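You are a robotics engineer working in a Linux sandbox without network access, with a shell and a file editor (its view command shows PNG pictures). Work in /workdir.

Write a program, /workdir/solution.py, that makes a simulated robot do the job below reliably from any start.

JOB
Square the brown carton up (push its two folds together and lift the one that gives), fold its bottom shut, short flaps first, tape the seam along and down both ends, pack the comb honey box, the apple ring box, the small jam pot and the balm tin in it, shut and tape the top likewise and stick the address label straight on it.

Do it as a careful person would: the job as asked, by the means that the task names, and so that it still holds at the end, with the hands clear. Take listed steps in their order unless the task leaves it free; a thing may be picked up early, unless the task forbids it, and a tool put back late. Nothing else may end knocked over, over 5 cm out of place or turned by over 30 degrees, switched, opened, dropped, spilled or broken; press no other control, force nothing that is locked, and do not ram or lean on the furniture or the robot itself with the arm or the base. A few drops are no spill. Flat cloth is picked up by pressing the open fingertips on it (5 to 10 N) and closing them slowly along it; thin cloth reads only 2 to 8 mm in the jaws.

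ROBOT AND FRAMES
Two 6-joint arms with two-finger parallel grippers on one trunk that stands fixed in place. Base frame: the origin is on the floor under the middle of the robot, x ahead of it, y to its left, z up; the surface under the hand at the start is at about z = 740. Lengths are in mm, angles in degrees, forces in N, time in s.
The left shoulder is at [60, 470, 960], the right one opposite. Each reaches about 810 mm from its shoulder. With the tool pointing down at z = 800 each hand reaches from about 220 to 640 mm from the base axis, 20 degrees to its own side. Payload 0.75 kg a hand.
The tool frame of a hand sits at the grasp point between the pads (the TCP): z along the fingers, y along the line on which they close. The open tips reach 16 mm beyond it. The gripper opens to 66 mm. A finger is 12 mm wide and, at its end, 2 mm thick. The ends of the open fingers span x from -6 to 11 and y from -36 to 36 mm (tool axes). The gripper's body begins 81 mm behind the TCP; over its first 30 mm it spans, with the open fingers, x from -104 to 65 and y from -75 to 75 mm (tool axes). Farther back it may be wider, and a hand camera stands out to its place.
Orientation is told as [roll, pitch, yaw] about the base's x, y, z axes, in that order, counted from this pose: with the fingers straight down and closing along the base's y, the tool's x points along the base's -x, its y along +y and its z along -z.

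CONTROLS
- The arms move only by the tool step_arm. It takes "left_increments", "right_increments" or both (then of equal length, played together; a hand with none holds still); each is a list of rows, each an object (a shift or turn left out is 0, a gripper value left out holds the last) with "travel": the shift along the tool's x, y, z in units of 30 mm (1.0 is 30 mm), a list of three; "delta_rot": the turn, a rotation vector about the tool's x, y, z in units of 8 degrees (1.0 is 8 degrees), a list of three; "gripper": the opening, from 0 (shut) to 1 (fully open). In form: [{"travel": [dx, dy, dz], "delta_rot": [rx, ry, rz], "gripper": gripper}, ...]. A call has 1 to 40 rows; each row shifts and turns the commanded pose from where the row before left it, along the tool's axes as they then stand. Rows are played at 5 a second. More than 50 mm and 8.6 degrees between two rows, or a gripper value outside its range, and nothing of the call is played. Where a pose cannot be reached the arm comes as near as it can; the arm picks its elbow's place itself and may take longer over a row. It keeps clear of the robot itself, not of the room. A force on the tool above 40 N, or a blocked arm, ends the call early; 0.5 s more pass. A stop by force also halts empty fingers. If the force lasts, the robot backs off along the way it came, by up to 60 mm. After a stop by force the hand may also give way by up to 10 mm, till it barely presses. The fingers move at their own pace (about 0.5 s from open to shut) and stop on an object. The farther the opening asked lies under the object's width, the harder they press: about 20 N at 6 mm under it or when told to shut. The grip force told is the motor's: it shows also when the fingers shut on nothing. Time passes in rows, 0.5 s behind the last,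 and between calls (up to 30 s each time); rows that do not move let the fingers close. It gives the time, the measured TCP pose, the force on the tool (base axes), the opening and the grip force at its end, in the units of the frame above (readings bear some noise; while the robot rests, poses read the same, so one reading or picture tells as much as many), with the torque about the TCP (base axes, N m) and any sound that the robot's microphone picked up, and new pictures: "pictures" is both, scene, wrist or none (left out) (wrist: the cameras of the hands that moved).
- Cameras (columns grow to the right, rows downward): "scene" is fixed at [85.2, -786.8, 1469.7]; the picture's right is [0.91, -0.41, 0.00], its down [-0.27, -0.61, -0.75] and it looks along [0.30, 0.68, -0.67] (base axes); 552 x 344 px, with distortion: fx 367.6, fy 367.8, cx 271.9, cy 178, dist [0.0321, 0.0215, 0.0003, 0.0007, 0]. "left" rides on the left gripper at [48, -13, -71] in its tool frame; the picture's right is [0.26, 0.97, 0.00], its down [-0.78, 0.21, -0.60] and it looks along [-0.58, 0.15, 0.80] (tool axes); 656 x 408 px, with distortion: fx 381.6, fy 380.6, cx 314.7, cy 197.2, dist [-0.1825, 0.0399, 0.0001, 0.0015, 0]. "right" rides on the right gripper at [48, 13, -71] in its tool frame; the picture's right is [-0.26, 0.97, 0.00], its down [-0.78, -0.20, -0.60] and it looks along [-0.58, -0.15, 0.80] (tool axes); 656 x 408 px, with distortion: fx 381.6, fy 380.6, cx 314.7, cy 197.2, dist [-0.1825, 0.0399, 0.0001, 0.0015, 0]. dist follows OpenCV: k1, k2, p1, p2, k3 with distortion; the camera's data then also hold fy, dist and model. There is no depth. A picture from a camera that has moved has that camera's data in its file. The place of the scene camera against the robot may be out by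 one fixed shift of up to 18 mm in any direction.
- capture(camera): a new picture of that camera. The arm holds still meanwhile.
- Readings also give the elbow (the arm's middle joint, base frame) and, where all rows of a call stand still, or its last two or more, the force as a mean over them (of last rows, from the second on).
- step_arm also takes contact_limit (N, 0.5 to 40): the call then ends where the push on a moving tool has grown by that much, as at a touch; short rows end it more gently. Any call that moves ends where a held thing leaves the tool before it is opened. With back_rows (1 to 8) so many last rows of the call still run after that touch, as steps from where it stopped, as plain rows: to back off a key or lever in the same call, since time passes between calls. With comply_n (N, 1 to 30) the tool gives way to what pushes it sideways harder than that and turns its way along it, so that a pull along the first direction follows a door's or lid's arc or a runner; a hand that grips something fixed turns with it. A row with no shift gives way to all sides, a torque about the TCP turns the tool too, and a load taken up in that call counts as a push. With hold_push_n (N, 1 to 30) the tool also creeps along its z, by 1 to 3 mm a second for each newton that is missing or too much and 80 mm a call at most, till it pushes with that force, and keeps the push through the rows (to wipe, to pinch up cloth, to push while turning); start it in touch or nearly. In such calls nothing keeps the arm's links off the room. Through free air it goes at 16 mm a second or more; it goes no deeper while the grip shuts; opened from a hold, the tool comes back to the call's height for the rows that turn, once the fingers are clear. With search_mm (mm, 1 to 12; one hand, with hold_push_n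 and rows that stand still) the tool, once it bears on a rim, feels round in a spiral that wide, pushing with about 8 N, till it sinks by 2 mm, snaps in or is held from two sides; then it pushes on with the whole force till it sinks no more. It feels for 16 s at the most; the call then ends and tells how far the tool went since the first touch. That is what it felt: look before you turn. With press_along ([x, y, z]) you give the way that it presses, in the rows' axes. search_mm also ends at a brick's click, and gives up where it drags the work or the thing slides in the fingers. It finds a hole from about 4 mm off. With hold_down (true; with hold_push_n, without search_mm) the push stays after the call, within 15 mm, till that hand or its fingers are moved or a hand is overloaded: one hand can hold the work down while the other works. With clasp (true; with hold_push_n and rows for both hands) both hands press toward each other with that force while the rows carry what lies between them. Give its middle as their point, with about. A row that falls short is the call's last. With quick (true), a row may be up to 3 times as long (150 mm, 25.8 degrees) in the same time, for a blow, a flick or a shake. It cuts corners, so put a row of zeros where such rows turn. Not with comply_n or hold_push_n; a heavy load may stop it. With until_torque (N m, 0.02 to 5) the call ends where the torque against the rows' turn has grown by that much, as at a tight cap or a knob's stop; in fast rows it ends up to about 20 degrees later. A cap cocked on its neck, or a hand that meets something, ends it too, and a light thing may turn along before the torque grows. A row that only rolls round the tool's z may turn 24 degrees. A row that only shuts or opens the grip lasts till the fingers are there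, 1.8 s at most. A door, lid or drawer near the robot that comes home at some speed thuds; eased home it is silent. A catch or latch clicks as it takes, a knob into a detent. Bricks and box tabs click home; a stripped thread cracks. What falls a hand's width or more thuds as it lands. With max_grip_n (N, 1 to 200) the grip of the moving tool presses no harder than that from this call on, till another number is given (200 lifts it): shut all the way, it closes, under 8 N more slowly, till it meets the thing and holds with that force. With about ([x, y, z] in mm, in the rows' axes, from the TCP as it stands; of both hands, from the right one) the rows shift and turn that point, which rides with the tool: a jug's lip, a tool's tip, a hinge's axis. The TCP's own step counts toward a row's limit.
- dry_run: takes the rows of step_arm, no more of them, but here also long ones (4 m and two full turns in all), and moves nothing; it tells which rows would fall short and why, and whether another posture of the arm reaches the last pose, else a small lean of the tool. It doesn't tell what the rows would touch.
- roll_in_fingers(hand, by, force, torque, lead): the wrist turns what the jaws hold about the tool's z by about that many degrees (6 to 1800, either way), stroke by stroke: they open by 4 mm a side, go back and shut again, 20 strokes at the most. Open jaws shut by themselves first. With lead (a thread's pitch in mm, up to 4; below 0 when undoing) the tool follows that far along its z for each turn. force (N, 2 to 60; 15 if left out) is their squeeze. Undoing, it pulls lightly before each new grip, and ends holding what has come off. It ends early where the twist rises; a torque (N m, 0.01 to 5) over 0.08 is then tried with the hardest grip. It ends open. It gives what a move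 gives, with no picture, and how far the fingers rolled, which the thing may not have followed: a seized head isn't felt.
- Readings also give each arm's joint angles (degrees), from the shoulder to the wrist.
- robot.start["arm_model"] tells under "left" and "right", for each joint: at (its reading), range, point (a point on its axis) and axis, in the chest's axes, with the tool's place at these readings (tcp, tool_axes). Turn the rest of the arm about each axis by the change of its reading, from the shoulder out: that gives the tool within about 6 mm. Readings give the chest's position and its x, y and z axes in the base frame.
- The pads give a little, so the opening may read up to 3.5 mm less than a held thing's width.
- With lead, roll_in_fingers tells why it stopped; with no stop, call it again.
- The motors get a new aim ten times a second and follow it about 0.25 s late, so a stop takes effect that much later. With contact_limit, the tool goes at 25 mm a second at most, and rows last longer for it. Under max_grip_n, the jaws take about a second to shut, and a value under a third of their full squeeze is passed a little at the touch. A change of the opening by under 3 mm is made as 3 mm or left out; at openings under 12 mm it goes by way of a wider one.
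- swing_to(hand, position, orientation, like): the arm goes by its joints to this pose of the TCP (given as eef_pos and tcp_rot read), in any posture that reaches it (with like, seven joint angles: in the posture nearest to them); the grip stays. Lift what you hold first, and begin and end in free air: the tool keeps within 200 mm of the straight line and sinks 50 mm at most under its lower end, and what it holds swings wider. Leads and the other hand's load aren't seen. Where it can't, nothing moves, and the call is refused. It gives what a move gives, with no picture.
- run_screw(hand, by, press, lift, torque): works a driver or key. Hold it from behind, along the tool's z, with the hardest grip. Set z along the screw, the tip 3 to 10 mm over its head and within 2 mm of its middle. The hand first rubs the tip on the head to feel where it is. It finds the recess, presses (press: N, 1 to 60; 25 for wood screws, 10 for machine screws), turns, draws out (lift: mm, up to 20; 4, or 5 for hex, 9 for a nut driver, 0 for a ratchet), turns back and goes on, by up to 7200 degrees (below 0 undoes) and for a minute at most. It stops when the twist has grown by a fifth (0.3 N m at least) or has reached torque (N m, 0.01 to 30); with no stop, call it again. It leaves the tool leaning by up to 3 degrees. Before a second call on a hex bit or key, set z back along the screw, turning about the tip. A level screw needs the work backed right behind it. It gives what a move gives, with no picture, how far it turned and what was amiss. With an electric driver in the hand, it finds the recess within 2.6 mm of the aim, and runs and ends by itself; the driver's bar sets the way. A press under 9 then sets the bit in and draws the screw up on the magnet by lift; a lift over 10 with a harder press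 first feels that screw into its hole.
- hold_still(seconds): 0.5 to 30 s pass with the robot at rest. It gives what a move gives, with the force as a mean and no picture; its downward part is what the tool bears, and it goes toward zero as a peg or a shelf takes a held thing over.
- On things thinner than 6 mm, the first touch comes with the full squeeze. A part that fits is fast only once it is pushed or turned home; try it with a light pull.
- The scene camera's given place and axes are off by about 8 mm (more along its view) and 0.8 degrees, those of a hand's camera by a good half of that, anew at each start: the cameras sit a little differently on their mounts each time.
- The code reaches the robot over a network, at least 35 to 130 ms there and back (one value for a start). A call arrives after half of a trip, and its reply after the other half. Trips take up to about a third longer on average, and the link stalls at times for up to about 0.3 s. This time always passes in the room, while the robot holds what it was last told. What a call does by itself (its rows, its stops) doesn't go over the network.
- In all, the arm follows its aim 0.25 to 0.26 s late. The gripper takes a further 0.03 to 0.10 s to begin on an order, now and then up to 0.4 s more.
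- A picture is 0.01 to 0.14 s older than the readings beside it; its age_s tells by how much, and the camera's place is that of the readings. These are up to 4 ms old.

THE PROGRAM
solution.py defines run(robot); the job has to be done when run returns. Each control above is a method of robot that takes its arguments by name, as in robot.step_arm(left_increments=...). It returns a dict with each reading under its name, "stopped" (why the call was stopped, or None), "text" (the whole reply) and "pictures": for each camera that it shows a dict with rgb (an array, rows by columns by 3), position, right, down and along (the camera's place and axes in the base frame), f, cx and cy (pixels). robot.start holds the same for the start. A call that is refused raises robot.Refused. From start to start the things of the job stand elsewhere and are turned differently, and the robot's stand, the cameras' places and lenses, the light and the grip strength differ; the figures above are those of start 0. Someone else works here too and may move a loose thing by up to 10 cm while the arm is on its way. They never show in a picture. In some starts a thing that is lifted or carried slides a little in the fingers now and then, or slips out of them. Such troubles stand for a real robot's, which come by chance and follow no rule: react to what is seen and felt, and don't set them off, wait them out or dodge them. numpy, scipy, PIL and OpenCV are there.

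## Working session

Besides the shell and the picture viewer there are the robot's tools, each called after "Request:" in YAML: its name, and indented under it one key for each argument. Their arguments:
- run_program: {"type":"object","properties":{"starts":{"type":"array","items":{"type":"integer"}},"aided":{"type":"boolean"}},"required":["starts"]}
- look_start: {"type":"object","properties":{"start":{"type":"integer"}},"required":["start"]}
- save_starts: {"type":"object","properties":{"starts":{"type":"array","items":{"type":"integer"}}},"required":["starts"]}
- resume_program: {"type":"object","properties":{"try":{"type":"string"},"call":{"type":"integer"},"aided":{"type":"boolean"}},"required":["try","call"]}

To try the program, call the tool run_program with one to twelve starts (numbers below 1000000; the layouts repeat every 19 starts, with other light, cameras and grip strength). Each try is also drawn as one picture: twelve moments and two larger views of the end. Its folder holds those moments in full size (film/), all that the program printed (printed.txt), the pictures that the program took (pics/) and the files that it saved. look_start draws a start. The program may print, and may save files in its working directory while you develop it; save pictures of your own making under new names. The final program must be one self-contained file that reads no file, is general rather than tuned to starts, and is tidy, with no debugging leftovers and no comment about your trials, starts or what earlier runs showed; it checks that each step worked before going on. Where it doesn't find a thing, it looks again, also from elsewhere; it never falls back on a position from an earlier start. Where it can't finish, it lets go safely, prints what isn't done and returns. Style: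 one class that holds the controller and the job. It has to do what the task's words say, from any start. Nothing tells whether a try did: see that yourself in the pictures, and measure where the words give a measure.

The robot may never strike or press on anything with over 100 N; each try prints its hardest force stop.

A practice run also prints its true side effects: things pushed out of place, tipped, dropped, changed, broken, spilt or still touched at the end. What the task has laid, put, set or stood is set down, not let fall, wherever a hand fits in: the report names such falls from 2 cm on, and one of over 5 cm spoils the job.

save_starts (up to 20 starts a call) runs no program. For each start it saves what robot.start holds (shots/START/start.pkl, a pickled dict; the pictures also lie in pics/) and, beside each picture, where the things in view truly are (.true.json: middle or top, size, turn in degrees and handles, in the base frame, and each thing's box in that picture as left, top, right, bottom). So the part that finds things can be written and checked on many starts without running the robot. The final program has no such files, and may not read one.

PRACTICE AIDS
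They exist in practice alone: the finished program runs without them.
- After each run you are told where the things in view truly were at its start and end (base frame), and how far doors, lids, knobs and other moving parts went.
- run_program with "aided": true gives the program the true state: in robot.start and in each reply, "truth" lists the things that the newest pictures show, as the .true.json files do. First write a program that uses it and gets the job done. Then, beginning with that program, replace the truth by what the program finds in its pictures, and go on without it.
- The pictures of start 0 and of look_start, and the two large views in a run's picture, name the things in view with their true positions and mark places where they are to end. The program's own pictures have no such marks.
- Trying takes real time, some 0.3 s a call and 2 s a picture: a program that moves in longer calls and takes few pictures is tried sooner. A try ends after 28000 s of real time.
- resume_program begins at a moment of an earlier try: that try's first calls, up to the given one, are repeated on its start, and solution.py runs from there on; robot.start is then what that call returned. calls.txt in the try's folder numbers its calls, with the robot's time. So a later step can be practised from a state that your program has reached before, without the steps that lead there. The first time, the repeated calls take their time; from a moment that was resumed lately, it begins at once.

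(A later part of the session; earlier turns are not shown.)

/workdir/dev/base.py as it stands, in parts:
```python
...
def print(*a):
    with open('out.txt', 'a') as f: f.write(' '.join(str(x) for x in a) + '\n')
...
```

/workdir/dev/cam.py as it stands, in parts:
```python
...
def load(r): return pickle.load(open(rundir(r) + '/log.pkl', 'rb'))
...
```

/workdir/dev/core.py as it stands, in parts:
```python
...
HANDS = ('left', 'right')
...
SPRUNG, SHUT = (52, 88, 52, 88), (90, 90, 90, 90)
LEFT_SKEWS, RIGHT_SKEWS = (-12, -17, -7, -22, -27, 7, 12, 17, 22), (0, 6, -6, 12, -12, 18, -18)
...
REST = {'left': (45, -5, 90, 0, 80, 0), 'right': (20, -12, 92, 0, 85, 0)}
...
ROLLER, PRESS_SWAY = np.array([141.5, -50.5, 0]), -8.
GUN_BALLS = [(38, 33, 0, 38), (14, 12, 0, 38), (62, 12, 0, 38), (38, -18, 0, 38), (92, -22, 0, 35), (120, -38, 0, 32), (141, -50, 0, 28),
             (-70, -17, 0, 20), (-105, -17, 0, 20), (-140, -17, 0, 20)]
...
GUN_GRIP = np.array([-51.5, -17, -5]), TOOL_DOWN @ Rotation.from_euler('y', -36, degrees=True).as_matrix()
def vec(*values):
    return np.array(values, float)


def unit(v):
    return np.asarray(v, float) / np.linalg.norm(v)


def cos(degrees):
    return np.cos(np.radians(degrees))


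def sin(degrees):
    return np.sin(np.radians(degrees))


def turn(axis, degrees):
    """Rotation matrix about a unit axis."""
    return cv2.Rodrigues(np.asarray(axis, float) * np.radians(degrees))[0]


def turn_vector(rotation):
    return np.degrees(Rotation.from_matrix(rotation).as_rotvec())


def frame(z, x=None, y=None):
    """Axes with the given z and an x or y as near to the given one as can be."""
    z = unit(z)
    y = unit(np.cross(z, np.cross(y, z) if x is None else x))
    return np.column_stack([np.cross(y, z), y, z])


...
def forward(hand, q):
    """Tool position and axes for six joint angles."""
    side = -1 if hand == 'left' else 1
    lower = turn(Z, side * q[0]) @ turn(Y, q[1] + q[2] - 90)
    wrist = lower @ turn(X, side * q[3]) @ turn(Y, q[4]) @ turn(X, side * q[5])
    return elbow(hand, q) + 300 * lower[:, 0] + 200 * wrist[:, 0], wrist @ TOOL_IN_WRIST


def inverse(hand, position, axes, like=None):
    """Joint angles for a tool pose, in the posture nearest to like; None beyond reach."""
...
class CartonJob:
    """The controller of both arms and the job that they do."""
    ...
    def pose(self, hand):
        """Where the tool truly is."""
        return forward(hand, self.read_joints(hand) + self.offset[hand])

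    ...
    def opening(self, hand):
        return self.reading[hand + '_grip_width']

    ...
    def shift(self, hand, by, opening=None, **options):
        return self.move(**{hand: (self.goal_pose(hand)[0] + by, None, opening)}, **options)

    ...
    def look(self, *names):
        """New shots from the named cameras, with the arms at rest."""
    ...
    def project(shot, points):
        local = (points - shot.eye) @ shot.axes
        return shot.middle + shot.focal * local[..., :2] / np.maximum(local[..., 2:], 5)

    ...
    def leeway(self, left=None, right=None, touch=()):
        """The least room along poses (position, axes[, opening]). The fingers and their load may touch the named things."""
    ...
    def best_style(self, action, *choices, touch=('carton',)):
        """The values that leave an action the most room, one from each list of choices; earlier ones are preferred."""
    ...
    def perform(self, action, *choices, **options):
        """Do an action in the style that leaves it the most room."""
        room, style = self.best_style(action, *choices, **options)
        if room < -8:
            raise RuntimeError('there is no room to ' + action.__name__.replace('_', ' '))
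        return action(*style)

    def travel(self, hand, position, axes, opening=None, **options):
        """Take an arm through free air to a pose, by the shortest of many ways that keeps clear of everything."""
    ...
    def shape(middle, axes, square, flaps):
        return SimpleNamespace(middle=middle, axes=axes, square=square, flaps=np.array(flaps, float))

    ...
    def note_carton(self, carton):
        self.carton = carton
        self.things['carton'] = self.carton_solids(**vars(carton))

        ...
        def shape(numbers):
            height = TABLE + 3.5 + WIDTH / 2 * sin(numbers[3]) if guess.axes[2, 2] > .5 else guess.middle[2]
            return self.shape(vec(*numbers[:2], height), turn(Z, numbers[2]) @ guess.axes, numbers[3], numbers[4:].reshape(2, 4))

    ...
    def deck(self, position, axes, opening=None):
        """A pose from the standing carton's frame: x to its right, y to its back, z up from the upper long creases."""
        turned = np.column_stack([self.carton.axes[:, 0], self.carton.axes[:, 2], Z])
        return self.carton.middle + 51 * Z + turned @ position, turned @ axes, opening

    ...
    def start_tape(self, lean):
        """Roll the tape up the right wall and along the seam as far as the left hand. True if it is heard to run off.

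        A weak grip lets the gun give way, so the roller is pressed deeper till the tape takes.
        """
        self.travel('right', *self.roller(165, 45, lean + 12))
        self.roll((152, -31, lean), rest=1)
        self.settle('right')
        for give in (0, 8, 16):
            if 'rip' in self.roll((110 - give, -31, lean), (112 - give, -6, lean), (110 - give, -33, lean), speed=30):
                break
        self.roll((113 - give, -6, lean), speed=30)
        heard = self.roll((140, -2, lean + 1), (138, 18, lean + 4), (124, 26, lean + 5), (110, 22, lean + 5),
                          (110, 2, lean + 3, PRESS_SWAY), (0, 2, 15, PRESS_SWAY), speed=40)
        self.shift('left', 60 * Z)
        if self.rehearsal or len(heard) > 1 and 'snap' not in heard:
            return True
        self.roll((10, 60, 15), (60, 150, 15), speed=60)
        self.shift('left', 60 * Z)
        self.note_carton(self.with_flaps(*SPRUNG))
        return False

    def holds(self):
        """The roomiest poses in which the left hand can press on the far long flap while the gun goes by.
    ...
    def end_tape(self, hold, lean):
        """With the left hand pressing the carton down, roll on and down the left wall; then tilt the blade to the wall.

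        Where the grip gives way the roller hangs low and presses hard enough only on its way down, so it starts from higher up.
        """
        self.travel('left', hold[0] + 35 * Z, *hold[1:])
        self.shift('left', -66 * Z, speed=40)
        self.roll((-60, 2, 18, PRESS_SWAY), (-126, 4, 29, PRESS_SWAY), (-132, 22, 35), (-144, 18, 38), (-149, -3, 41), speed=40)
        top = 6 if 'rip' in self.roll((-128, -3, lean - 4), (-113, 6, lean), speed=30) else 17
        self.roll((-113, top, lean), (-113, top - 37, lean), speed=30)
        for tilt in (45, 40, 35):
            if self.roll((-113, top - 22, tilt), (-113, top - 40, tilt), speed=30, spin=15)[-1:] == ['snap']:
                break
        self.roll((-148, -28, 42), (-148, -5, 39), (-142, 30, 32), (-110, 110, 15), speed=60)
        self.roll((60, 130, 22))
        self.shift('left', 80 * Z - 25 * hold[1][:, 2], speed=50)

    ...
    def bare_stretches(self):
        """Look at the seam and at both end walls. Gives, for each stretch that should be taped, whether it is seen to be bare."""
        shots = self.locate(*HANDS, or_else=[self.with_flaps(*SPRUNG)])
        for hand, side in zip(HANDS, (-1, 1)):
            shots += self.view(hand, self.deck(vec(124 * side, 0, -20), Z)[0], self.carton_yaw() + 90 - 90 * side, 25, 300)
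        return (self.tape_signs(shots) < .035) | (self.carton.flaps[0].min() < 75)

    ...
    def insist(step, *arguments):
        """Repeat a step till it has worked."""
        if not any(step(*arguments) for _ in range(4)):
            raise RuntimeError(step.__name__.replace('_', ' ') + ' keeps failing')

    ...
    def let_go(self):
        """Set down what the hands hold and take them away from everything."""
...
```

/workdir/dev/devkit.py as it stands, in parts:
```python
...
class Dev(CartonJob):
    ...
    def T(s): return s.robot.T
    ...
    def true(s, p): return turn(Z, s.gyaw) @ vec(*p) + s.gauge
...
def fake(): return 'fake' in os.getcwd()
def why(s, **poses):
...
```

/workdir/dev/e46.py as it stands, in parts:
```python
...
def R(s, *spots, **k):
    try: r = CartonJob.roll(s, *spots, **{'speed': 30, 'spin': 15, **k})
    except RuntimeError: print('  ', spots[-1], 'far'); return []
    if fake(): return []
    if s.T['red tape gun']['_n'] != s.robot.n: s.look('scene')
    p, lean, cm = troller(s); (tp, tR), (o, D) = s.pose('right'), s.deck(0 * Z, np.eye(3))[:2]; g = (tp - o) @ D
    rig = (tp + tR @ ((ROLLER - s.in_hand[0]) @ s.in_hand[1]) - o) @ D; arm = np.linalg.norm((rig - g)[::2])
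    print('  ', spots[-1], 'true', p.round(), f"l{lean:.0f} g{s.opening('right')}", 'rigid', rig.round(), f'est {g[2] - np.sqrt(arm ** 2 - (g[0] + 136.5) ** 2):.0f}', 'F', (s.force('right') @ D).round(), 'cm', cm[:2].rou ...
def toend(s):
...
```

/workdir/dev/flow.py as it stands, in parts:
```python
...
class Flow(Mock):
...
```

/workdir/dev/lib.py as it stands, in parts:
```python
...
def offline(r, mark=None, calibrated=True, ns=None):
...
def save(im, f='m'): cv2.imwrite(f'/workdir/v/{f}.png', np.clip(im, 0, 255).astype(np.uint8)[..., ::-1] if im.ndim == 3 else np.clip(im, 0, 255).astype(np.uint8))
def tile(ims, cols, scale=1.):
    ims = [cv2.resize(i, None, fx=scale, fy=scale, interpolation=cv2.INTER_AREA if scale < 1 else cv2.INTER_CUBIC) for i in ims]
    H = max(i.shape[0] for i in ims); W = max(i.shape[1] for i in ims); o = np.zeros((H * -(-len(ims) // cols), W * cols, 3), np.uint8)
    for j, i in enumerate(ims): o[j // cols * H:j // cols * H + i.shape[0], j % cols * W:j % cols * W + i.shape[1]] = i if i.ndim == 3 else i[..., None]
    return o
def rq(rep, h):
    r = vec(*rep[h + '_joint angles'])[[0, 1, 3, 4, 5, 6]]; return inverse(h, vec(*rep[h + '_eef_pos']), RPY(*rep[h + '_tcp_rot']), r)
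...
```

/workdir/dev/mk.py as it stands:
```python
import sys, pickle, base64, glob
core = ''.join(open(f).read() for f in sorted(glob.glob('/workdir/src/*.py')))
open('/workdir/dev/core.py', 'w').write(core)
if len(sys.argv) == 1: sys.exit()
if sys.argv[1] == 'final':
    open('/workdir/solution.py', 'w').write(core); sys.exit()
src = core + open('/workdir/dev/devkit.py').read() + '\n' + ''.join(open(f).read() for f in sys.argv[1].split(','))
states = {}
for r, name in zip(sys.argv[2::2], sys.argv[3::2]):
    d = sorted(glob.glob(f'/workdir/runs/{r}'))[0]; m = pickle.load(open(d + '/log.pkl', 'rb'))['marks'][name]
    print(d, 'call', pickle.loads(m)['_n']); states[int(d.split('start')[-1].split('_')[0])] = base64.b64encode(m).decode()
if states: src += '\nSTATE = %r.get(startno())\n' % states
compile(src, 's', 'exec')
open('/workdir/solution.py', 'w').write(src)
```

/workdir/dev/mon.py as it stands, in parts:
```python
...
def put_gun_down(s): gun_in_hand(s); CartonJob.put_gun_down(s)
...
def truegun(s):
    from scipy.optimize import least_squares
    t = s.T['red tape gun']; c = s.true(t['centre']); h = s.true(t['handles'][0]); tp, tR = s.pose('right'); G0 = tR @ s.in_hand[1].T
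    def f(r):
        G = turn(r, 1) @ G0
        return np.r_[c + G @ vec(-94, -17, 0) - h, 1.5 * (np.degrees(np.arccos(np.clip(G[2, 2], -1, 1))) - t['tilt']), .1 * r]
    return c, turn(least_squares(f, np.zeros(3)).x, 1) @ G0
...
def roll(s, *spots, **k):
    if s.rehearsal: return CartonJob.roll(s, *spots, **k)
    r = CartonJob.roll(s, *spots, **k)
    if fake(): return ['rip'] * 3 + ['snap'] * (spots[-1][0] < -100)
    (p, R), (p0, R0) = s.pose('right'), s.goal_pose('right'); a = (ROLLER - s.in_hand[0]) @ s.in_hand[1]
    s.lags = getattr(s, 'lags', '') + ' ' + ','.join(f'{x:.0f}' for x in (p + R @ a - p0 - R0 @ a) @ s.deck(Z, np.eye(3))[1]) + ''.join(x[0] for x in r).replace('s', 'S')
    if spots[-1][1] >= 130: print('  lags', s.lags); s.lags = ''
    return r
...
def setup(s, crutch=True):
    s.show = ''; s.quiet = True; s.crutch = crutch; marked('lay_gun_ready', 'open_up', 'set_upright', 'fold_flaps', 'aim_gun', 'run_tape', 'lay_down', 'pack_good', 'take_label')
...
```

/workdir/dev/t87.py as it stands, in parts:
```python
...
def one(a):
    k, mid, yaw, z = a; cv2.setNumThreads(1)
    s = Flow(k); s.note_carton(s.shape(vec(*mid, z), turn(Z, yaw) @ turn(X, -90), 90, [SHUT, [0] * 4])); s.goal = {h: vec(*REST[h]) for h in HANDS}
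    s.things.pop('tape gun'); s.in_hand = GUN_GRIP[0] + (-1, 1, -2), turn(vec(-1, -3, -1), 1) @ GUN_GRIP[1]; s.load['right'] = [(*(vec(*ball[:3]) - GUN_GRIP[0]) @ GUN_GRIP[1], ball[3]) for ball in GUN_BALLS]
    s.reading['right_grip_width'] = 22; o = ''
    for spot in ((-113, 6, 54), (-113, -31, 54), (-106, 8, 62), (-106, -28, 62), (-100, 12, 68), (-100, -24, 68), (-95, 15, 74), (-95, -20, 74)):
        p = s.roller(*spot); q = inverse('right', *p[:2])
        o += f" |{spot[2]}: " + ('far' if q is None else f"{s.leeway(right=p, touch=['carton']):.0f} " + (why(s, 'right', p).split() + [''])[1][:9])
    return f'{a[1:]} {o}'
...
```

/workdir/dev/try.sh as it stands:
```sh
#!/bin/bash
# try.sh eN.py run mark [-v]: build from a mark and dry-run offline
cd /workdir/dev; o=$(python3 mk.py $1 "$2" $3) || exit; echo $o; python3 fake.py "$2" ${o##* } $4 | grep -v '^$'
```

```bash
cd /workdir/dev; cat lib.py | head -60; ls ../runs/074_start42/*.png | tr '\n' ' ' | sed 's#../runs/074_start42/##g' | cut -c1-1500
```

```text
from core import *
import pickle, glob, sys, time
np.set_printoptions(precision=1, suppress=True, linewidth=220)
def rundir(r): return sorted(glob.glob(f'/workdir/runs/{r}'))[-1]
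def load(r): return pickle.load(open(rundir(r) + '/log.pkl', 'rb'))
def RPY(*a): return Rotation.from_euler('xyz', a, degrees=True).as_matrix() @ TOOL_DOWN
def offline(r, mark=None, calibrated=True, ns=None):
    D = load(r); s = CartonJob.__new__(CartonJob); s.mount = D['mount']; s.balance = D.get('balance') or {h: np.ones(3) for h in HANDS + ('scene',)}
    if mark: s.__dict__.update(pickle.loads(D['marks'][mark]))
    s.offset = D['offset'] if calibrated else {h: np.zeros(6) for h in HANDS}
    s.mount_error = D['mount_error'] if calibrated else {h: np.zeros(6) for h in HANDS + ('scene',)}
    shots = []
    for x in D['shots']:
        if ns is not None and x['n'] not in ns: continue
        if 'args' not in x:
            x['args'] = (x['name'], dict(rgb=x['rgb'], f=x['focal'][0], fy=x['focal'][1], cx=x['middle'][0], cy=x['middle'][1], dist=x['dist'], position=x['given'][0], right=x['given'][1][:, 0], down=x['given'][1][:, 1], along=x['given'][1][:, 2]), x['joints'], x['openings'])
        if x['args'][1]['rgb'] is None: x['args'][1]['rgb'] = cv2.imread(f"{rundir(r)}/c{x['n']:03d}_{x['args'][0]}.png")[..., ::-1]
        sh = s.develop(*x['args']); sh.n = x['n']; sh.T = x['T']; shots.append(sh)
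    return s, shots, D
def save(im, f='m'): cv2.imwrite(f'/workdir/v/{f}.png', np.clip(im, 0, 255).astype(np.uint8)[..., ::-1] if im.ndim == 3 else np.clip(im, 0, 255).astype(np.uint8))
def tile(ims, cols, scale=1.):
    ims = [cv2.resize(i, None, fx=scale, fy=scale, interpolation=cv2.INTER_AREA if scale < 1 else cv2.INTER_CUBIC) for i in ims]
    H = max(i.shape[0] for i in ims); W = max(i.shape[1] for i in ims); o = np.zeros((H * -(-len(ims) // cols), W * cols, 3), np.uint8)
    for j, i in enumerate(ims): o[j // cols * H:j // cols * H + i.shape[0], j % cols * W:j % cols * W + i.shape[1]] = i if i.ndim == 3 else i[..., None]
    return o
def rq(rep, h):
    r = vec(*rep[h + '_joint angles'])[[0, 1, 3, 4, 5, 6]]; return inverse(h, vec(*rep[h + '_eef_pos']), RPY(*rep[h + '_tcp_rot']), r)
def draw(s, sh, solids, col=(255, 0, 255)):
    im = sh.raw.copy()
    if hasattr(sh, 'seen'): im[~sh.seen] //= 2
    for so in solids:
        cs, _ = cv2.findContours(s.outline(sh, [so]), cv2.RETR_EXTERNAL, cv2.CHAIN_APPROX_SIMPLE); cv2.drawContours(im, cs, -1, col, 1)
    cv2.putText(im, f'{sh.n} {sh.name}', (5, 20), 0, .7, (255, 255, 0), 2); return im
c000_scene.png c168_right.png c168_scene.png c178_left.png c179_right.png c180_scene.png c181_left.png c182_right.png c183_right.png c185_right.png c193_right.png c193_scene.png c195_left.png c196_scene.png c240_right.png c240_scene.png c248_left.png c249_right.png c250_scene.png c251_left.png c252_right.png film.png 
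```

```bash
cd /workdir/dev; rm -f ../v/m.png; cat > t88.py <<'E'
from lib import *
s, shots, D = offline('074_start42', 'aim_gun', ns=(183, 195))
ims = []
for sh in shots:
    t = sh.T['red tape gun']; c = turn(Z, s.gyaw) @ vec(*t['centre']) + s.gauge; h = turn(Z, s.gyaw) @ vec(*t['handles'][0]) + s.gauge
    if sh.n == 183: G = turn(Z, t['yaw'] + s.gyaw)
    else:
        x = [x for x in D['log'] if x['n'] == sh.n][0]; G = forward('right', rq(x['rep'], 'right') + s.offset['right'])[1] @ s.in_hand[1].T
    xs, ys = np.meshgrid(np.arange(-170, 180, .3), np.arange(80, -90, -.3))
    P = c + np.stack([xs, ys, 0 * xs + 15], -1) @ G.T
    px = s.project(sh, P).astype(np.float32); im = cv2.remap(sh.raw, px[..., 0], px[..., 1], cv2.INTER_CUBIC).copy()
    for x in range(-160, 180, 20):
        for y in range(-80, 80, 20): cv2.circle(im, (int((x + 170) / .3), int((80 - y) / .3)), 2 + 3 * (x % 100 == 0 and y == 0), (0, 255, 255), -1)
    ims.append(im); print(sh.n, sh.name)
save(tile(ims, 1))
E
python3 t88.py
```

```text
183 right
195 left
```

View /workdir/v/m.png

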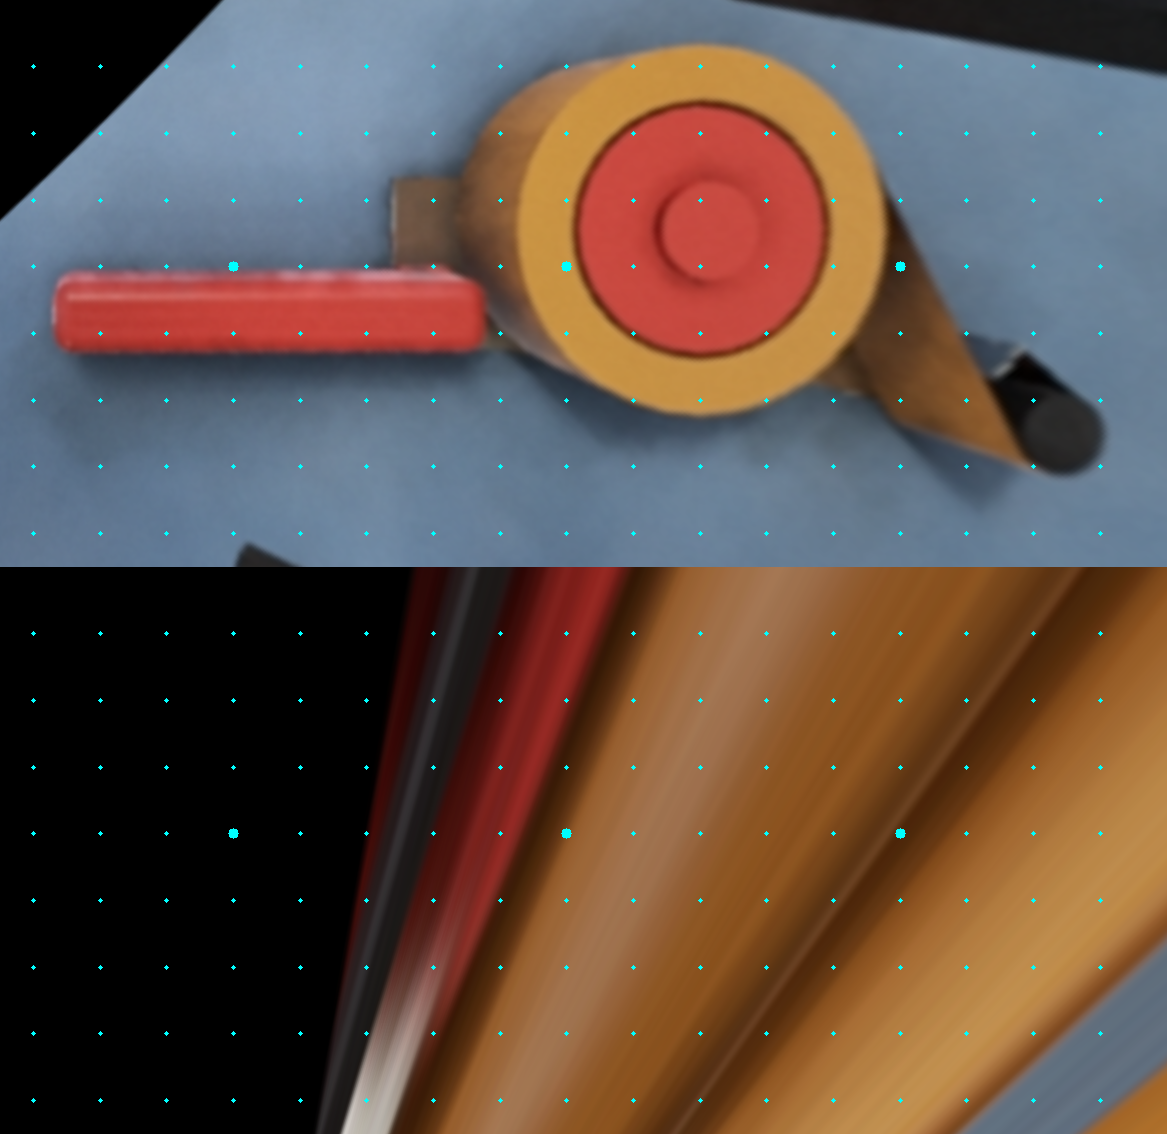

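```bash
cd /workdir/dev; cat > e47.py <<'E'
def roller(s, along, up, lean, across=0, yaw=0, heel=0):
    axes, grip = turn(Z, yaw) @ turn(X, -heel) @ turn(Y, -lean) @ frame(-Y, x=-Z), s.in_hand or GUN_GRIP
    return s.deck(vec(along, across, up) + axes @ (grip[0] - ROLLER), axes @ grip[1], 0)
Dev.roller = roller
def troller(s):
    T = s.T; a, b = T['left wall'], T['right wall']; u = unit(s.true(b['centre']) - s.true(a['centre'])); org = (s.true(a['centre']) + s.true(b['centre'])) / 2 + 51 * Z; Dk = np.column_stack([u, np.cross(Z, u), Z])
    c, G = truegun(s); x = G[:, 0] @ Dk; rel = turn_vector((s.pose('right')[1] @ s.in_hand[1].T).T @ G)
    return (c + G @ ROLLER - org) @ Dk, np.degrees(np.arctan2(x[0], -x[2])), rel
def R(s, *spots, **k):
    try: r = CartonJob.roll(s, *spots, **{'speed': 30, 'spin': 15, **k})
    except RuntimeError: print('  ', spots[-1], 'far'); return []
    if fake(): print('  ', spots[-1], round(s.leeway(right=s.roller(*spots[-1]), touch=['carton']))); return []
    if s.T['red tape gun']['_n'] != s.robot.n: s.look('scene')
    p, lean, rel = troller(s); (tp, tR), (o, D) = s.pose('right'), s.deck(0 * Z, np.eye(3))[:2]
    rig = (tp + tR @ ((ROLLER - s.in_hand[0]) @ s.in_hand[1]) - o) @ D
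    print('  ', spots[-1], 'true', p.round(), f"l{lean:.0f} g{s.opening('right')}", 'rel', rel[1:].round(), 'lag', (rig - (spots[-1][0], (*spots[-1], 0)[3], spots[-1][1])).round(), ''.join(x[0] for x in r).replace('s', 'S')); return r
def toend(s):
    s.perform(s.hold_seam, LEFT_SKEWS); print('start', s.perform(s.start_tape, (12, 16, 8, 4)))
    hold = s.best_style(s.end_tape, s.holds(), (54, 51, 48, 45))[1][0]
    s.travel('left', hold[0] + 35 * Z, *hold[1:]); s.shift('left', -66 * Z, speed=40); return hold
def away(s, hold):
    s.roll((60, 130, 22)); s.shift('left', 80 * Z - 25 * hold[1][:, 2], speed=50); s.put_gun_down(); s.bare_stretches()
def exp(s):
    setup(s, False); hold = toend(s); first = -60
    for yaw, sway, heel in ((12, 0, 0), (0, -22, 0), (22, 0, 0), (12, -15, 0), (12, 0, 15), (0, 0, 0)):
        print('yaw', yaw, 'sway', sway, 'heel', heel)
        R(s, (first, 2, 18 + 8 * (first < -70), PRESS_SWAY), (-128, 2, 29, PRESS_SWAY), speed=40); first = -100
        s.roll((-134, 22, 35), (-146, 18, 38, 0, yaw / 2, heel / 2), (-152, -3, 43, 0, yaw, heel), speed=40)
        R(s, (-136, -6, 54, 0, yaw, heel)); R(s, (-126, -6, 56, sway / 2, yaw, heel)); R(s, (-116, -2, 58, sway, yaw, heel)); R(s, (-108, 3, 58, sway, yaw, heel)); R(s, (-108, -20, 58, sway, yaw, heel))
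        s.roll((-148, -20, 46, 0, yaw, heel), (-148, -3, 41, 0, yaw / 2, heel / 2), (-142, 40, 34), (-100, 45, 26), speed=60)
    away(s, hold); s.let_go()
E
./try.sh mon.py,e47.py 073_start42 aim_gun | tail -50 | tr '\n' ' '
```

```text
/workdir/runs/073_start42 call 129 start True yaw 12 sway 0 heel 0    (-128, 2, 29, -8.0) 42    (-136, -6, 54, 0, 12, 0) 28    (-126, -6, 56, 0.0, 12, 0) 27    (-116, -2, 58, 0, 12, 0) 27    (-108, 3, 58, 0, 12, 0) 28    (-108, -20, 58, 0, 12, 0) 29 yaw 0 sway -22 heel 0    (-128, 2, 29, -8.0) 42    (-136, -6, 54, 0, 0, 0) 14    (-126, -6, 56, -11.0, 0, 0) 21    (-116, -2, 58, -22, 0, 0) 23    (-108, 3, 58, -22, 0, 0) 24    (-108, -20, 58, -22, 0, 0) 25 yaw 22 sway 0 heel 0    (-128, 2, 29, -8.0) 42    (-136, -6, 54, 0, 22, 0) 11    (-126, -6, 56, 0.0, 22, 0) 9    (-116, -2, 58, 0, 22, 0) 8    (-108, 3, 58, 0, 22, 0) 11    (-108, -20, 58, 0, 22, 0) 11 yaw 12 sway -15 heel 0    (-128, 2, 29, -8.0) 42    (-136, -6, 54, 0, 12, 0) 28    (-126, -6, 56, -7.5, 12, 0) 20    (-116, -2, 58, -15, 12, 0) 13    (-108, 3, 58, -15, 12, 0) 15    (-108, -20, 58, -15, 12, 0) 15 yaw 12 sway 0 heel 15    (-128, 2, 29, -8.0) 42    (-136, -6, 54, 0, 12, 15) 5    (-126, -6, 56, 0.0, 12, 15) 6    (-116, -2, 58, 0, 12, 15) 7    (-108, 3, 58, 0, 12, 15) 7    (-108, -20, 58, 0, 12, 15) 11 yaw 0 sway 0 heel 0    (-128, 2, 29, -8.0) 42    (-136, -6, 54, 0, 0, 0) 14    (-126, -6, 56, 0.0, 0, 0) 18    (-116, -2, 58, 0, 0, 0) 20    (-108, 3, 58, 0, 0, 0) 22    (-108, -20, 58, 0, 0, 0) 23   tape 100 100 100 100 100 100 100 100 100 100 100 100 100 100 100 100 
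```

Request:
resume_program:
  try: "073_start42"
  call: 129
  aided: true

```text
start 42: the program ran to its end; ended at 589 s after 83 calls; force stops 0; side effects: none; picture: runs/075_start42/film.png
truly, at the start (base frame, mm): brown carton middle [353.0, -30.0, 742.0], turned -80.0 degrees; comb honey box middle [284.0, 190.0, 755.0], turned -106.0 degrees; brown carton inside top [309.0, -38.0, 828.0], turned -80.0 degrees; apple ring box middle [388.0, 170.0, 758.0], turned -43.0 degrees; small jam pot middle [535.0, 312.0, 759.0], turned 150.0 degrees; balm tin middle [410.0, 352.0, 753.0], turned -178.0 degrees; address label middle [568.0, 189.0, 815.0], turned -88.0 degrees; brown carton left wall middle [347.0, 4.0, 749.0], turned to 2.0 degrees (shut 90.0, open 0.0); brown carton left bottom flap middle [259.0, -12.0, 749.0], turned to 0.0 degrees (shut 90.0, open 0.0); brown carton left top flap middle [436.0, 20.0, 749.0], turned to 0.0 degrees (shut 90.0, open 0.0); brown carton front bottom flap middle [261.0, -47.0, 742.0], turned to 0.0 degrees (shut 90.0, open 0.0); brown carton front top flap middle [446.0, -14.0, 742.0], turned to 0.0 degrees (shut 90.0, open 0.0); brown carton back wall middle [383.0, -198.0, 752.0], turned to 178.0 degrees (shut 90.0, open 0.0); brown carton back bottom flap middle [291.0, -214.0, 752.0], turned to 0.0 degrees (shut 90.0, open 0.0); brown carton back top flap middle [476.0, -181.0, 752.0], turned to 0.0 degrees (shut 90.0, open 0.0); brown carton right wall middle [390.0, -232.0, 745.0], turned to 2.0 degrees (shut 90.0, open 0.0)
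truly, at the end (base frame, mm): brown carton middle [284.0, -231.0, 876.0], turned -67.0 degrees; comb honey box middle [284.0, 190.0, 755.0], turned -106.0 degrees; brown carton inside top [364.0, -198.0, 921.0], turned -67.0 degrees; apple ring box middle [388.0, 170.0, 758.0], turned -43.0 degrees; small jam pot middle [535.0, 312.0, 759.0], turned 150.0 degrees; balm tin middle [410.0, 352.0, 753.0], turned -178.0 degrees; address label middle [568.0, 189.0, 815.0], turned -88.0 degrees; brown carton right bottom flap middle [395.0, -271.0, 923.0], turned to 89.7 degrees (shut 90.0, open 0.0); brown carton front bottom flap middle [324.0, -214.0, 927.0], turned to 89.9 degrees (shut 90.0, open 0.0); brown carton right wall middle [412.0, -311.0, 876.0], turned to 89.4 degrees (shut 90.0, open 0.0); brown carton back bottom flap middle [405.0, -182.0, 927.0], turned to 89.9 degrees (shut 90.0, open 0.0); brown carton left bottom flap middle [334.0, -126.0, 923.0], turned to 89.7 degrees (shut 90.0, open 0.0); brown carton back wall middle [445.0, -166.0, 876.0], turned to 90.6 degrees (shut 90.0, open 0.0); brown carton right top flap middle [411.0, -311.0, 787.0], turned to 0.1 degrees (shut 90.0, open 0.0); brown carton left wall middle [318.0, -86.0, 876.0], turned to 89.4 degrees (shut 90.0, open 0.0); brown carton front top flap middle [285.0, -230.0, 783.0], turned to 1.5 degrees (shut 90.0, open 0.0)
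truly, parts that move: brown carton left wall turns from 90 (shut) to 0 (open) degrees: 2 at the start, 2 to 89.5 on the way, 89.4 at the end; brown carton left bottom flap turns from 90 (shut) to 0 (open) degrees: 0 at the start, 0 to 90 on the way, 89.7 at the end; brown carton left top flap turns from 90 (shut) to 0 (open) degrees: 0 at the start, -0.1 to 0 on the way, -0.1 at the end; brown carton front bottom flap turns from 90 (shut) to 0 (open) degrees: 0 at the start, 0 to 90.3 on the way, 89.9 at the end; brown carton front top flap turns from 90 (shut) to 0 (open) degrees: 0 at the start, 0 to 1.5 on the way, 1.5 at the end; brown carton back wall turns from 90 (shut) to 0 (open) degrees: 178 at the start, 90.5 to 178 on the way, 90.6 at the end; brown carton back bottom flap turns from 90 (shut) to 0 (open) degrees: 0 at the start, 0 to 90.3 on the way, 89.9 at the end; brown carton back top flap turns from 90 (shut) to 0 (open) degrees: 0 at the start, -1.1 to 0.8 on the way, -1.1 at the end
```

```bash
cd /workdir; d=$(ls -d runs/* | tail -1); echo $d; grep -v "^  File\|^    " $d/out.txt | cut -c1-170
```

```text
runs/075_start42
start True
yaw 12 sway 0 heel 0
   (-128, 2, 29, -8.0) true [-117 -3 14] l31 g22.0 rel [-1 1] lag [6 6 13] rrr
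   (-136, -6, 54, 0, 12, 0) true [-138 -2 -13] l52 g21.8 rel [-1 -0] lag [-3 -2 -2] 
   (-126, -6, 56, 0.0, 12, 0) true [-138 -4 -23] l50 g22.5 rel [-1 -4] lag [-5 -3 -4] 
   (-116, -2, 58, 0, 12, 0) true [-137 -5 -28] l49 g23.9 rel [-1 -8] lag [-5 -3 -4] 
   (-108, 3, 58, 0, 12, 0) true [-138 -6 -30] l46 g24.6 rel [-1 -10] lag [-6 -4 -4] 
   (-108, -20, 58, 0, 12, 0) true [-136 -4 -50] l46 g24.6 rel [-1 -10] lag [-7 -1 -2] 
yaw 0 sway -22 heel 0
   (-128, 2, 29, -8.0) true [-160 -6 -12] l19 g24.4 rel [-0 -10] lag [0 -2 -0] 
   (-136, -6, 54, 0, 0, 0) true [-160 3 -32] l44 g24.4 rel [-0 -9] lag [-2 -1 -1] 
   (-126, -6, 56, -11.0, 0, 0) true [-148 -10 -35] l46 g24.4 rel [-0 -9] lag [-0 -3 -4] 
   (-116, -2, 58, -22, 0, 0) true [-138 -21 -33] l48 g24.4 rel [-0 -10] lag [-1 -2 -4] 
   (-108, 3, 58, -22, 0, 0) true [-135 -20 -30] l48 g24.4 rel [-0 -9] lag [-6 -2 -5] 
   (-108, -20, 58, -22, 0, 0) true [-135 -20 -52] l47 g24.4 rel [-0 -9] lag [-7 -2 -5] 
yaw 22 sway 0 heel 0
   (-128, 2, 29, -8.0) true [-161 -5 -12] l19 g24.4 rel [-0 -9] lag [-2 -2 0] 
   (-136, -6, 54, 0, 22, 0) true [-157 -5 -33] l43 g24.4 rel [0 -9] lag [1 -2 -2] 
   (-126, -6, 56, 0.0, 22, 0) true [-147 -6 -35] l45 g24.4 rel [-1 -9] lag [-1 -2 -3] 
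   (-116, -2, 58, 0, 22, 0) true [-142 -5 -33] l46 g24.4 rel [0 -9] lag [-5 -2 -5] 
   (-108, 3, 58, 0, 22, 0) true [-143 -6 -32] l43 g24.9 rel [-0 -11] lag [-8 -2 -4] S
   (-108, -20, 58, 0, 22, 0) true [-142 -5 -53] l43 g24.8 rel [-1 -11] lag [-8 -1 -1] 
yaw 12 sway -15 heel 0
   (-128, 2, 29, -8.0) true [-170 -1 -14] l17 g24.8 rel [-1 -12] lag [-2 -1 -0] 
   (-136, -6, 54, 0, 12, 0) true [-166 1 -38] l42 g24.8 rel [-0 -11] lag [-2 -1 -2] 
   (-126, -6, 56, -7.5, 12, 0) true [-153 -9 -42] l44 g24.6 rel [-1 -11] lag [0 -2 -4] 
   (-116, -2, 58, -15, 12, 0) true [-141 -16 -36] l46 g24.6 rel [-1 -11] lag [-0 -2 -4] 
   (-108, 3, 58, -15, 12, 0) true [-139 -14 -33] l45 g24.6 rel [-0 -11] lag [-3 -2 -3] 
   (-108, -20, 58, -15, 12, 0) true [-138 -17 -55] l45 g24.6 rel [-1 -11] lag [-3 -2 -4] 
yaw 12 sway 0 heel 15
   (-128, 2, 29, -8.0) true [-167 -2 -14] l17 g24.6 rel [-1 -11] lag [-1 -2 -0] 
   (-136, -6, 54, 0, 12, 15) true [-160 -9 -37] l45 g24.6 rel [-1 -11] lag [2 -3 -1] 
   (-126, -6, 56, 0.0, 12, 15) true [-154 -9 -40] l46 g24.6 rel [-1 -11] lag [-2 -1 -4] 
   (-116, -2, 58, 0, 12, 15) true [-142 -6 -38] l48 g24.6 rel [-0 -11] lag [-1 -2 -5] 
   (-108, 3, 58, 0, 12, 15) true [-138 -7 -34] l48 g24.6 rel [-0 -11] lag [-5 -1 -6] 
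   (-108, -20, 58, 0, 12, 15) true [-138 -8 -54] l47 g24.6 rel [-1 -11] lag [-5 -2 -3] 
yaw 0 sway 0 heel 0
   (-128, 2, 29, -8.0) true [-167 -5 -14] l17 g24.6 rel [-1 -11] lag [-1 -1 0] 
   (-136, -6, 54, 0, 0, 0) true [-164 5 -37] l42 g24.6 rel [-1 -11] lag [-1 -1 -2] 
   (-126, -6, 56, 0.0, 0, 0) true [-154 4 -42] l45 g24.6 rel [-1 -11] lag [-3 -2 -6] 
   (-116, -2, 58, 0, 0, 0) true [-147 6 -40] l46 g24.6 rel [-1 -11] lag [-5 -0 -7] 
   (-108, 3, 58, 0, 0, 0) true [-135 6 -33] l47 g24.6 rel [-1 -11] lag [-2 0 -5] 
   (-108, -20, 58, 0, 0, 0) true [-136 6 -53] l46 g24.6 rel [-1 -11] lag [-2 -0 -2] 
  lags -2,1,1 14,2,5 13,3,6r 9,-0,1 7,9,13rrr -2,-1,-1 -1,-1,-2 -1,-1,-2 -3,-1,-1 -3,-1,-3 -2,-0,-2 -2,-1,-2 -2,-1,-1 -2,-2,-2 -1,-1,-1 -1,-2,-1 -1,0,-2 -2,0,-2
  gun in hand [10 -15 4] [-85 -14 5] g 24.6 
  keeps [12 -1 3] [-82 -18 3]
#206 carton [361 -198] y-67 sq90 262/321 219/303
  tape 11 31 32 32 32 32 32 32 32 31 31 32 0 -0 25 24
```

```bash
cd /workdir/dev; cat > t89.py <<'E'
from flow import *
def roller(s, along, up, lean, across=0, yaw=0, heel=0):
    axes, grip = turn(Z, yaw) @ turn(X, -heel) @ turn(Y, -lean) @ frame(-Y, x=-Z), s.in_hand or GUN_GRIP
    return s.deck(vec(along, across, up) + axes @ (grip[0] - ROLLER), axes @ grip[1], 0)
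Flow.roller = roller
def one(a):
    k, mid, yaw, z = a; cv2.setNumThreads(1)
    s = Flow(k); s.note_carton(s.shape(vec(*mid, z), turn(Z, yaw) @ turn(X, -90), 90, [SHUT, [0] * 4])); s.goal = {h: vec(*REST[h]) for h in HANDS}
    s.things = {'carton': s.things['carton']}; s.in_hand = GUN_GRIP[0] + (-1, 1, -2), turn(vec(-1, -3, -1), 1) @ GUN_GRIP[1]; s.load['right'] = [(*(vec(*ball[:3]) - GUN_GRIP[0]) @ GUN_GRIP[1], ball[3]) for ball in GUN_BALLS]
    s.reading['right_grip_width'] = 22; o = ''
    for lean in (70, 80, 88):
        r, gy, h = max((round(min(s.leeway(right=s.roller(a, u, lean, 0, gy, h), touch=['carton']) for a, u in ((-132, -3), (-120, -32))) - abs(gy) / 4 - abs(h) / 4), gy, h) for gy in (0, 5, 10, 15) for h in (0, 8, 15))
        p = s.roller(-132, -3, lean, 0, gy, h); q = inverse('right', *p[:2])
        o += f" |{lean}: {r} y{gy} h{h} " + ('' if q is None else ' '.join(x for x in why(s, 'right', p).split() if 'carton' not in x) + (f' {q.round().astype(int)}' if lean == 88 else ''))
    st = max(min(s.leeway(right=s.roller(a, u, l), touch=['carton']) for a, u in ((152, -31), (165, 45), (100, -33))) for l in (12, 16, 8, 4))
    return f'{a[1:]} start {st:.0f} {o}'
for o in Pool(2).imap(one, [(k, m, y, z) for k, z in ((8, 876), (9, 793)) for m in ((375, -203), (375, -240), (400, -225), (410, -260), (430, -240)) for y in (-75, -69, -62)]): print(re.sub(' +', ' ', o), flush=True)
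E
python3 t89.py
```

```text
((375, -203), -75, 876) start 8 |70: 12 y15 h0 |80: 3 y15 h0 lim=7 |88: -4 y15 h0 lim=-0 q3=10 [ 91 67 32 -86 99 -169]
((375, -203), -69, 876) start -0 |70: 13 y10 h0 |80: 3 y10 h0 stand=6 lim=10 |88: -2 y10 h0 stand=1 lim=4 [ 92 63 40 -85 99 -165]
((375, -203), -62, 876) start 6 |70: 11 y0 h0 stand=11 |80: 2 y0 h0 stand=2 lim=7 |88: -2 y0 h0 stand=-2 lim=0 q3=10 [ 93 67 32 -85 103 -168]
((375, -240), -75, 876) start 3 |70: 20 y15 h0 |80: 14 y15 h0 |88: 8 y15 h0 lim=12 [ 91 55 57 -84 98 -156]
((375, -240), -69, 876) start 2 |70: 21 y5 h0 |80: 13 y5 h0 lim=14 |88: 7 y5 h0 lim=8 [ 91 59 48 -83 102 -160]
((375, -240), -62, 876) start 21 |70: 14 y0 h8 |80: 10 y0 h8 lim=12 stand=13 |88: 2 y0 h8 stand=4 lim=9 [ 92 54 54 -77 100 -163]
((400, -225), -75, 876) start 2 |70: 16 y15 h0 |80: 10 y15 h0 lim=14 |88: 4 y15 h0 lim=8 [ 88 59 48 -85 96 -161]
((400, -225), -69, 876) start -2 |70: 20 y15 h0 |80: 14 y10 h0 |88: 8 y10 h0 lim=11 [ 90 56 54 -85 96 -158]
((400, -225), -62, 876) start 18 |70: 22 y0 h0 |80: 15 y0 h0 lim=15 |88: 8 y0 h0 lim=8 [ 90 59 49 -84 100 -160]
((410, -260), -75, 876) start 0 |70: 22 y15 h0 |80: 18 y15 h0 |88: 12 y15 h0 [ 87 51 65 -85 94 -152]
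((410, -260), -69, 876) start 13 |70: 27 y15 h0 |80: 21 y10 h0 |88: 15 y10 h0 [ 89 49 69 -85 95 -150]
((410, -260), -62, 876) start 24 |70: 28 y0 h0 |80: 22 y0 h0 |88: 16 y0 h0 [ 89 50 66 -83 98 -151]
((430, -240), -75, 876) start 0 |70: 18 y15 h0 |80: 14 y15 h0 |88: 8 y15 h0 lim=12 [ 85 55 55 -86 93 -157]
((430, -240), -69, 876) start 7 |70: 23 y15 h0 |80: 21 y15 h0 |88: 15 y15 h0 [ 88 47 72 -87 90 -149]
((430, -240), -62, 876) start 23 |70: 27 y10 h0 |80: 22 y5 h0 |88: 15 y5 h0 [ 89 49 68 -85 93 -151]
((375, -203), -75, 793) start 17 |70: 7 y15 h0 lim=11 |80: -17 y15 h15 lim=-5 q3=1 |88: -57 y15 h8 stand=-26 lim=-10 q3=2 [ 90 77 24 -79 97 -171]
((375, -203), -69, 793) start 5 |70: 12 y15 h8 |80: -19 y10 h15 lim=1 q3=13 |88: -53 y10 h15 stand=-18 lim=-5 q3=9 [ 91 72 31 -74 96 -173]
((375, -203), -62, 793) start 3 |70: 11 y0 h0 stand=11 lim=11 |80: -16 y0 h15 lim=-3 q3=5 |88: -50 y0 h15 stand=-18 lim=-11 q3=-3 [ 91 78 19 -74 101 -178]
((375, -240), -75, 793) start 7 |70: 13 y15 h8 |80: -8 y10 h15 lim=3 |88: -39 y10 h15 stand=-12 lim=-3 q3=13 [ 87 70 35 -73 98 -170]
((375, -240), -69, 793) start 4 |70: 16 y10 h8 |80: -7 y0 h15 lim=-3 q3=5 |88: -35 y0 h0 stand=-26 lim=-11 q3=3 [ 89 78 25 -83 105 -163]
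((375, -240), -62, 793) start 7 |70: 17 y0 h8 |80: -16 y0 h15 lim=11 |88: -50 y0 h15 stand=-18 lim=5 [ 91 62 52 -71 96 -161]
((400, -225), -75, 793) start 10 |70: 12 y15 h0 |80: -4 y15 h15 lim=5 |88: -25 y10 h0 lim=-13 stand=-8 q3=-0 [ 86 80 22 -85 100 -166]
((400, -225), -69, 793) start 3 |70: 16 y15 h8 |80: -5 y5 h15 lim=-0 q3=11 |88: -29 y5 h15 stand=-8 lim=-6 q3=6 [ 87 73 28 -74 97 -174]
((400, -225), -62, 793) start 6 |70: 17 y10 h8 |80: -11 y0 h15 lim=6 |88: -44 y0 h15 stand=-17 lim=1 [ 89 66 43 -73 95 -166]
((410, -260), -75, 793) start 3 |70: 18 y15 h0 |80: 5 y10 h0 lim=9 |88: -6 y10 h15 lim=3 stand=10 [ 84 64 48 -73 93 -165]
((410, -260), -69, 793) start 5 |70: 22 y15 h8 |80: 6 y5 h15 lim=11 |88: -5 y0 h15 lim=-1 stand=11 [ 83 68 39 -72 98 -168]
((410, -260), -62, 793) start 10 |70: 23 y5 h8 |80: -6 y0 h15 |88: -37 y0 h15 stand=-14 lim=10 [ 88 57 62 -73 92 -158]
((430, -240), -75, 793) start 2 |70: 14 y15 h0 |80: 5 y15 h0 lim=9 |88: -5 y15 h15 lim=4 stand=13 [ 84 63 49 -75 88 -165]
((430, -240), -69, 793) start 4 |70: 20 y15 h0 |80: 5 y10 h15 lim=12 |88: -6 y5 h15 lim=-1 stand=13 [ 84 68 40 -74 93 -169]
((430, -240), -62, 793) start 8 |70: 22 y10 h8 |80: 6 y0 h15 lim=10 |88: -19 y0 h15 stand=-3 lim=5 [ 86 62 51 -74 91 -163]
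```

```bash
cd /workdir/dev; python3 - <<'E'
s = open('e47.py').read()
s = s[:s.index('def exp(s)')] + '''
def dab(s, t, lean, th=50, deep=0):
    n, e = vec(-sin(th), cos(th)), vec(-cos(th), -sin(th)); a, b = [tuple((vec(-122, 0) + k * n + t * e).round()) for k in (26, -deep)]
    s.roll((*a, lean), speed=40); R(s, (*b, lean)); s.roll((*a, lean), speed=40)
def exp(s):
    setup(s, False)
    for ts, dl, lean, top in (((-4, -1, 2, 5), 50, 40, -2), ((6, 3, 0, -3), 44, 36, 2)):
        if dl != 50: s.insist(s.aim_gun)
        hold = toend(s)
        R(s, (-60, 2, 18, PRESS_SWAY), (-126, 4, 29, PRESS_SWAY), speed=40); s.roll((-130, 24, 38), speed=40); print('dabs')
        for t in ts: dab(s, t, dl)
        print('wall'); s.roll((-146, 10, lean), speed=40); R(s, (-144, top - 6, lean))
        for a, u in ((-128, top - 4), (-116, top), (-116, top - 12), (-116, top - 24), (-116, top - 34), (-116, top - 44)): R(s, (a, u, lean))
        s.roll((-130, -15, lean), (-148, -5, 39), (-142, 30, 32), (-110, 110, 15), speed=60); away(s, hold)
    s.let_go()
'''
open('e48.py', 'w').write(s)
E
./try.sh mon.py,e48.py 073_start42 aim_gun | tail -50 | tr '\n' ' '
```

```text
/workdir/runs/073_start42 call 129 start True    (-126, 4, 29, -8.0) 41 dabs Traceback (most recent call last):   File "/workdir/solution.py", line 2169, in run     try: exp(s)          ~~~^^^   File "/workdir/solution.py", line 2336, in exp     for t in ts: dab(s, t, dl)                  ~~~^^^^^^^^^^   File "/workdir/solution.py", line 2329, in dab     s.roll((*a, lean), speed=40); R(s, (*b, lean)); s.roll((*a, lean), speed=40)     ~~~~~~^^^^^^^^^^^^^^^^^^^^^^   File "/workdir/solution.py", line 2270, in roll     if fake(): return ['rip'] * 3 + ['snap'] * (spots[-1][0] < -100)                                     ~~~~~~~~~^~~~~~~~~~~~~~~~~~~~~~~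 TypeError: can't multiply sequence by non-int of type 'numpy.bool' 
```

Request:
resume_program:
  try: "073_start42"
  call: 129
  aided: true

```text
start 42: the program ran to its end; ended at 692 s after 128 calls; force stops 0; side effects: none; picture: runs/076_start42/film.png
truly, at the start (base frame, mm): brown carton middle [353.0, -30.0, 742.0], turned -80.0 degrees; comb honey box middle [284.0, 190.0, 755.0], turned -106.0 degrees; brown carton inside top [309.0, -38.0, 828.0], turned -80.0 degrees; apple ring box middle [388.0, 170.0, 758.0], turned -43.0 degrees; small jam pot middle [535.0, 312.0, 759.0], turned 150.0 degrees; balm tin middle [410.0, 352.0, 753.0], turned -178.0 degrees; address label middle [568.0, 189.0, 815.0], turned -88.0 degrees; brown carton left wall middle [347.0, 4.0, 749.0], turned to 2.0 degrees (shut 90.0, open 0.0); brown carton left bottom flap middle [259.0, -12.0, 749.0], turned to 0.0 degrees (shut 90.0, open 0.0); brown carton left top flap middle [436.0, 20.0, 749.0], turned to 0.0 degrees (shut 90.0, open 0.0); brown carton front bottom flap middle [261.0, -47.0, 742.0], turned to 0.0 degrees (shut 90.0, open 0.0); brown carton front top flap middle [446.0, -14.0, 742.0], turned to 0.0 degrees (shut 90.0, open 0.0); brown carton back wall middle [383.0, -198.0, 752.0], turned to 178.0 degrees (shut 90.0, open 0.0); brown carton back bottom flap middle [291.0, -214.0, 752.0], turned to 0.0 degrees (shut 90.0, open 0.0); brown carton back top flap middle [476.0, -181.0, 752.0], turned to 0.0 degrees (shut 90.0, open 0.0); brown carton right wall middle [390.0, -232.0, 745.0], turned to 2.0 degrees (shut 90.0, open 0.0)
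truly, at the end (base frame, mm): brown carton middle [287.0, -226.0, 876.0], turned -67.0 degrees; comb honey box middle [284.0, 190.0, 755.0], turned -106.0 degrees; brown carton inside top [367.0, -192.0, 921.0], turned -67.0 degrees; apple ring box middle [388.0, 170.0, 758.0], turned -43.0 degrees; small jam pot middle [535.0, 312.0, 759.0], turned 150.0 degrees; balm tin middle [410.0, 352.0, 753.0], turned -178.0 degrees; address label middle [568.0, 189.0, 815.0], turned -88.0 degrees; brown carton right bottom flap middle [398.0, -266.0, 923.0], turned to 89.8 degrees (shut 90.0, open 0.0); brown carton front bottom flap middle [327.0, -209.0, 927.0], turned to 90.1 degrees (shut 90.0, open 0.0); brown carton right wall middle [414.0, -306.0, 876.0], turned to 89.4 degrees (shut 90.0, open 0.0); brown carton back bottom flap middle [408.0, -177.0, 927.0], turned to 90.1 degrees (shut 90.0, open 0.0); brown carton left bottom flap middle [337.0, -121.0, 923.0], turned to 89.8 degrees (shut 90.0, open 0.0); brown carton back wall middle [448.0, -160.0, 876.0], turned to 90.6 degrees (shut 90.0, open 0.0); brown carton right top flap middle [414.0, -306.0, 787.0], turned to 0.1 degrees (shut 90.0, open 0.0); brown carton left wall middle [321.0, -81.0, 876.0], turned to 89.4 degrees (shut 90.0, open 0.0); brown carton front top flap middle [287.0, -225.0, 783.0], turned to 0.9 degrees (shut 90.0, open 0.0)
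truly, parts that move: brown carton left wall turns from 90 (shut) to 0 (open) degrees: 2 at the start, 2 to 89.5 on the way, 89.4 at the end; brown carton left bottom flap turns from 90 (shut) to 0 (open) degrees: 0 at the start, 0 to 90 on the way, 89.8 at the end; brown carton left top flap turns from 90 (shut) to 0 (open) degrees: 0 at the start, -0.1 to 0 on the way, -0.1 at the end; brown carton front bottom flap turns from 90 (shut) to 0 (open) degrees: 0 at the start, 0 to 90.3 on the way, 90.1 at the end; brown carton front top flap turns from 90 (shut) to 0 (open) degrees: 0 at the start, 0 to 1.6 on the way, 0.9 at the end; brown carton back wall turns from 90 (shut) to 0 (open) degrees: 178 at the start, 90.5 to 178 on the way, 90.6 at the end; brown carton back bottom flap turns from 90 (shut) to 0 (open) degrees: 0 at the start, 0 to 90.3 on the way, 90.1 at the end; brown carton back top flap turns from 90 (shut) to 0 (open) degrees: 0 at the start, -1.2 to 0.8 on the way, 0 at the end
```

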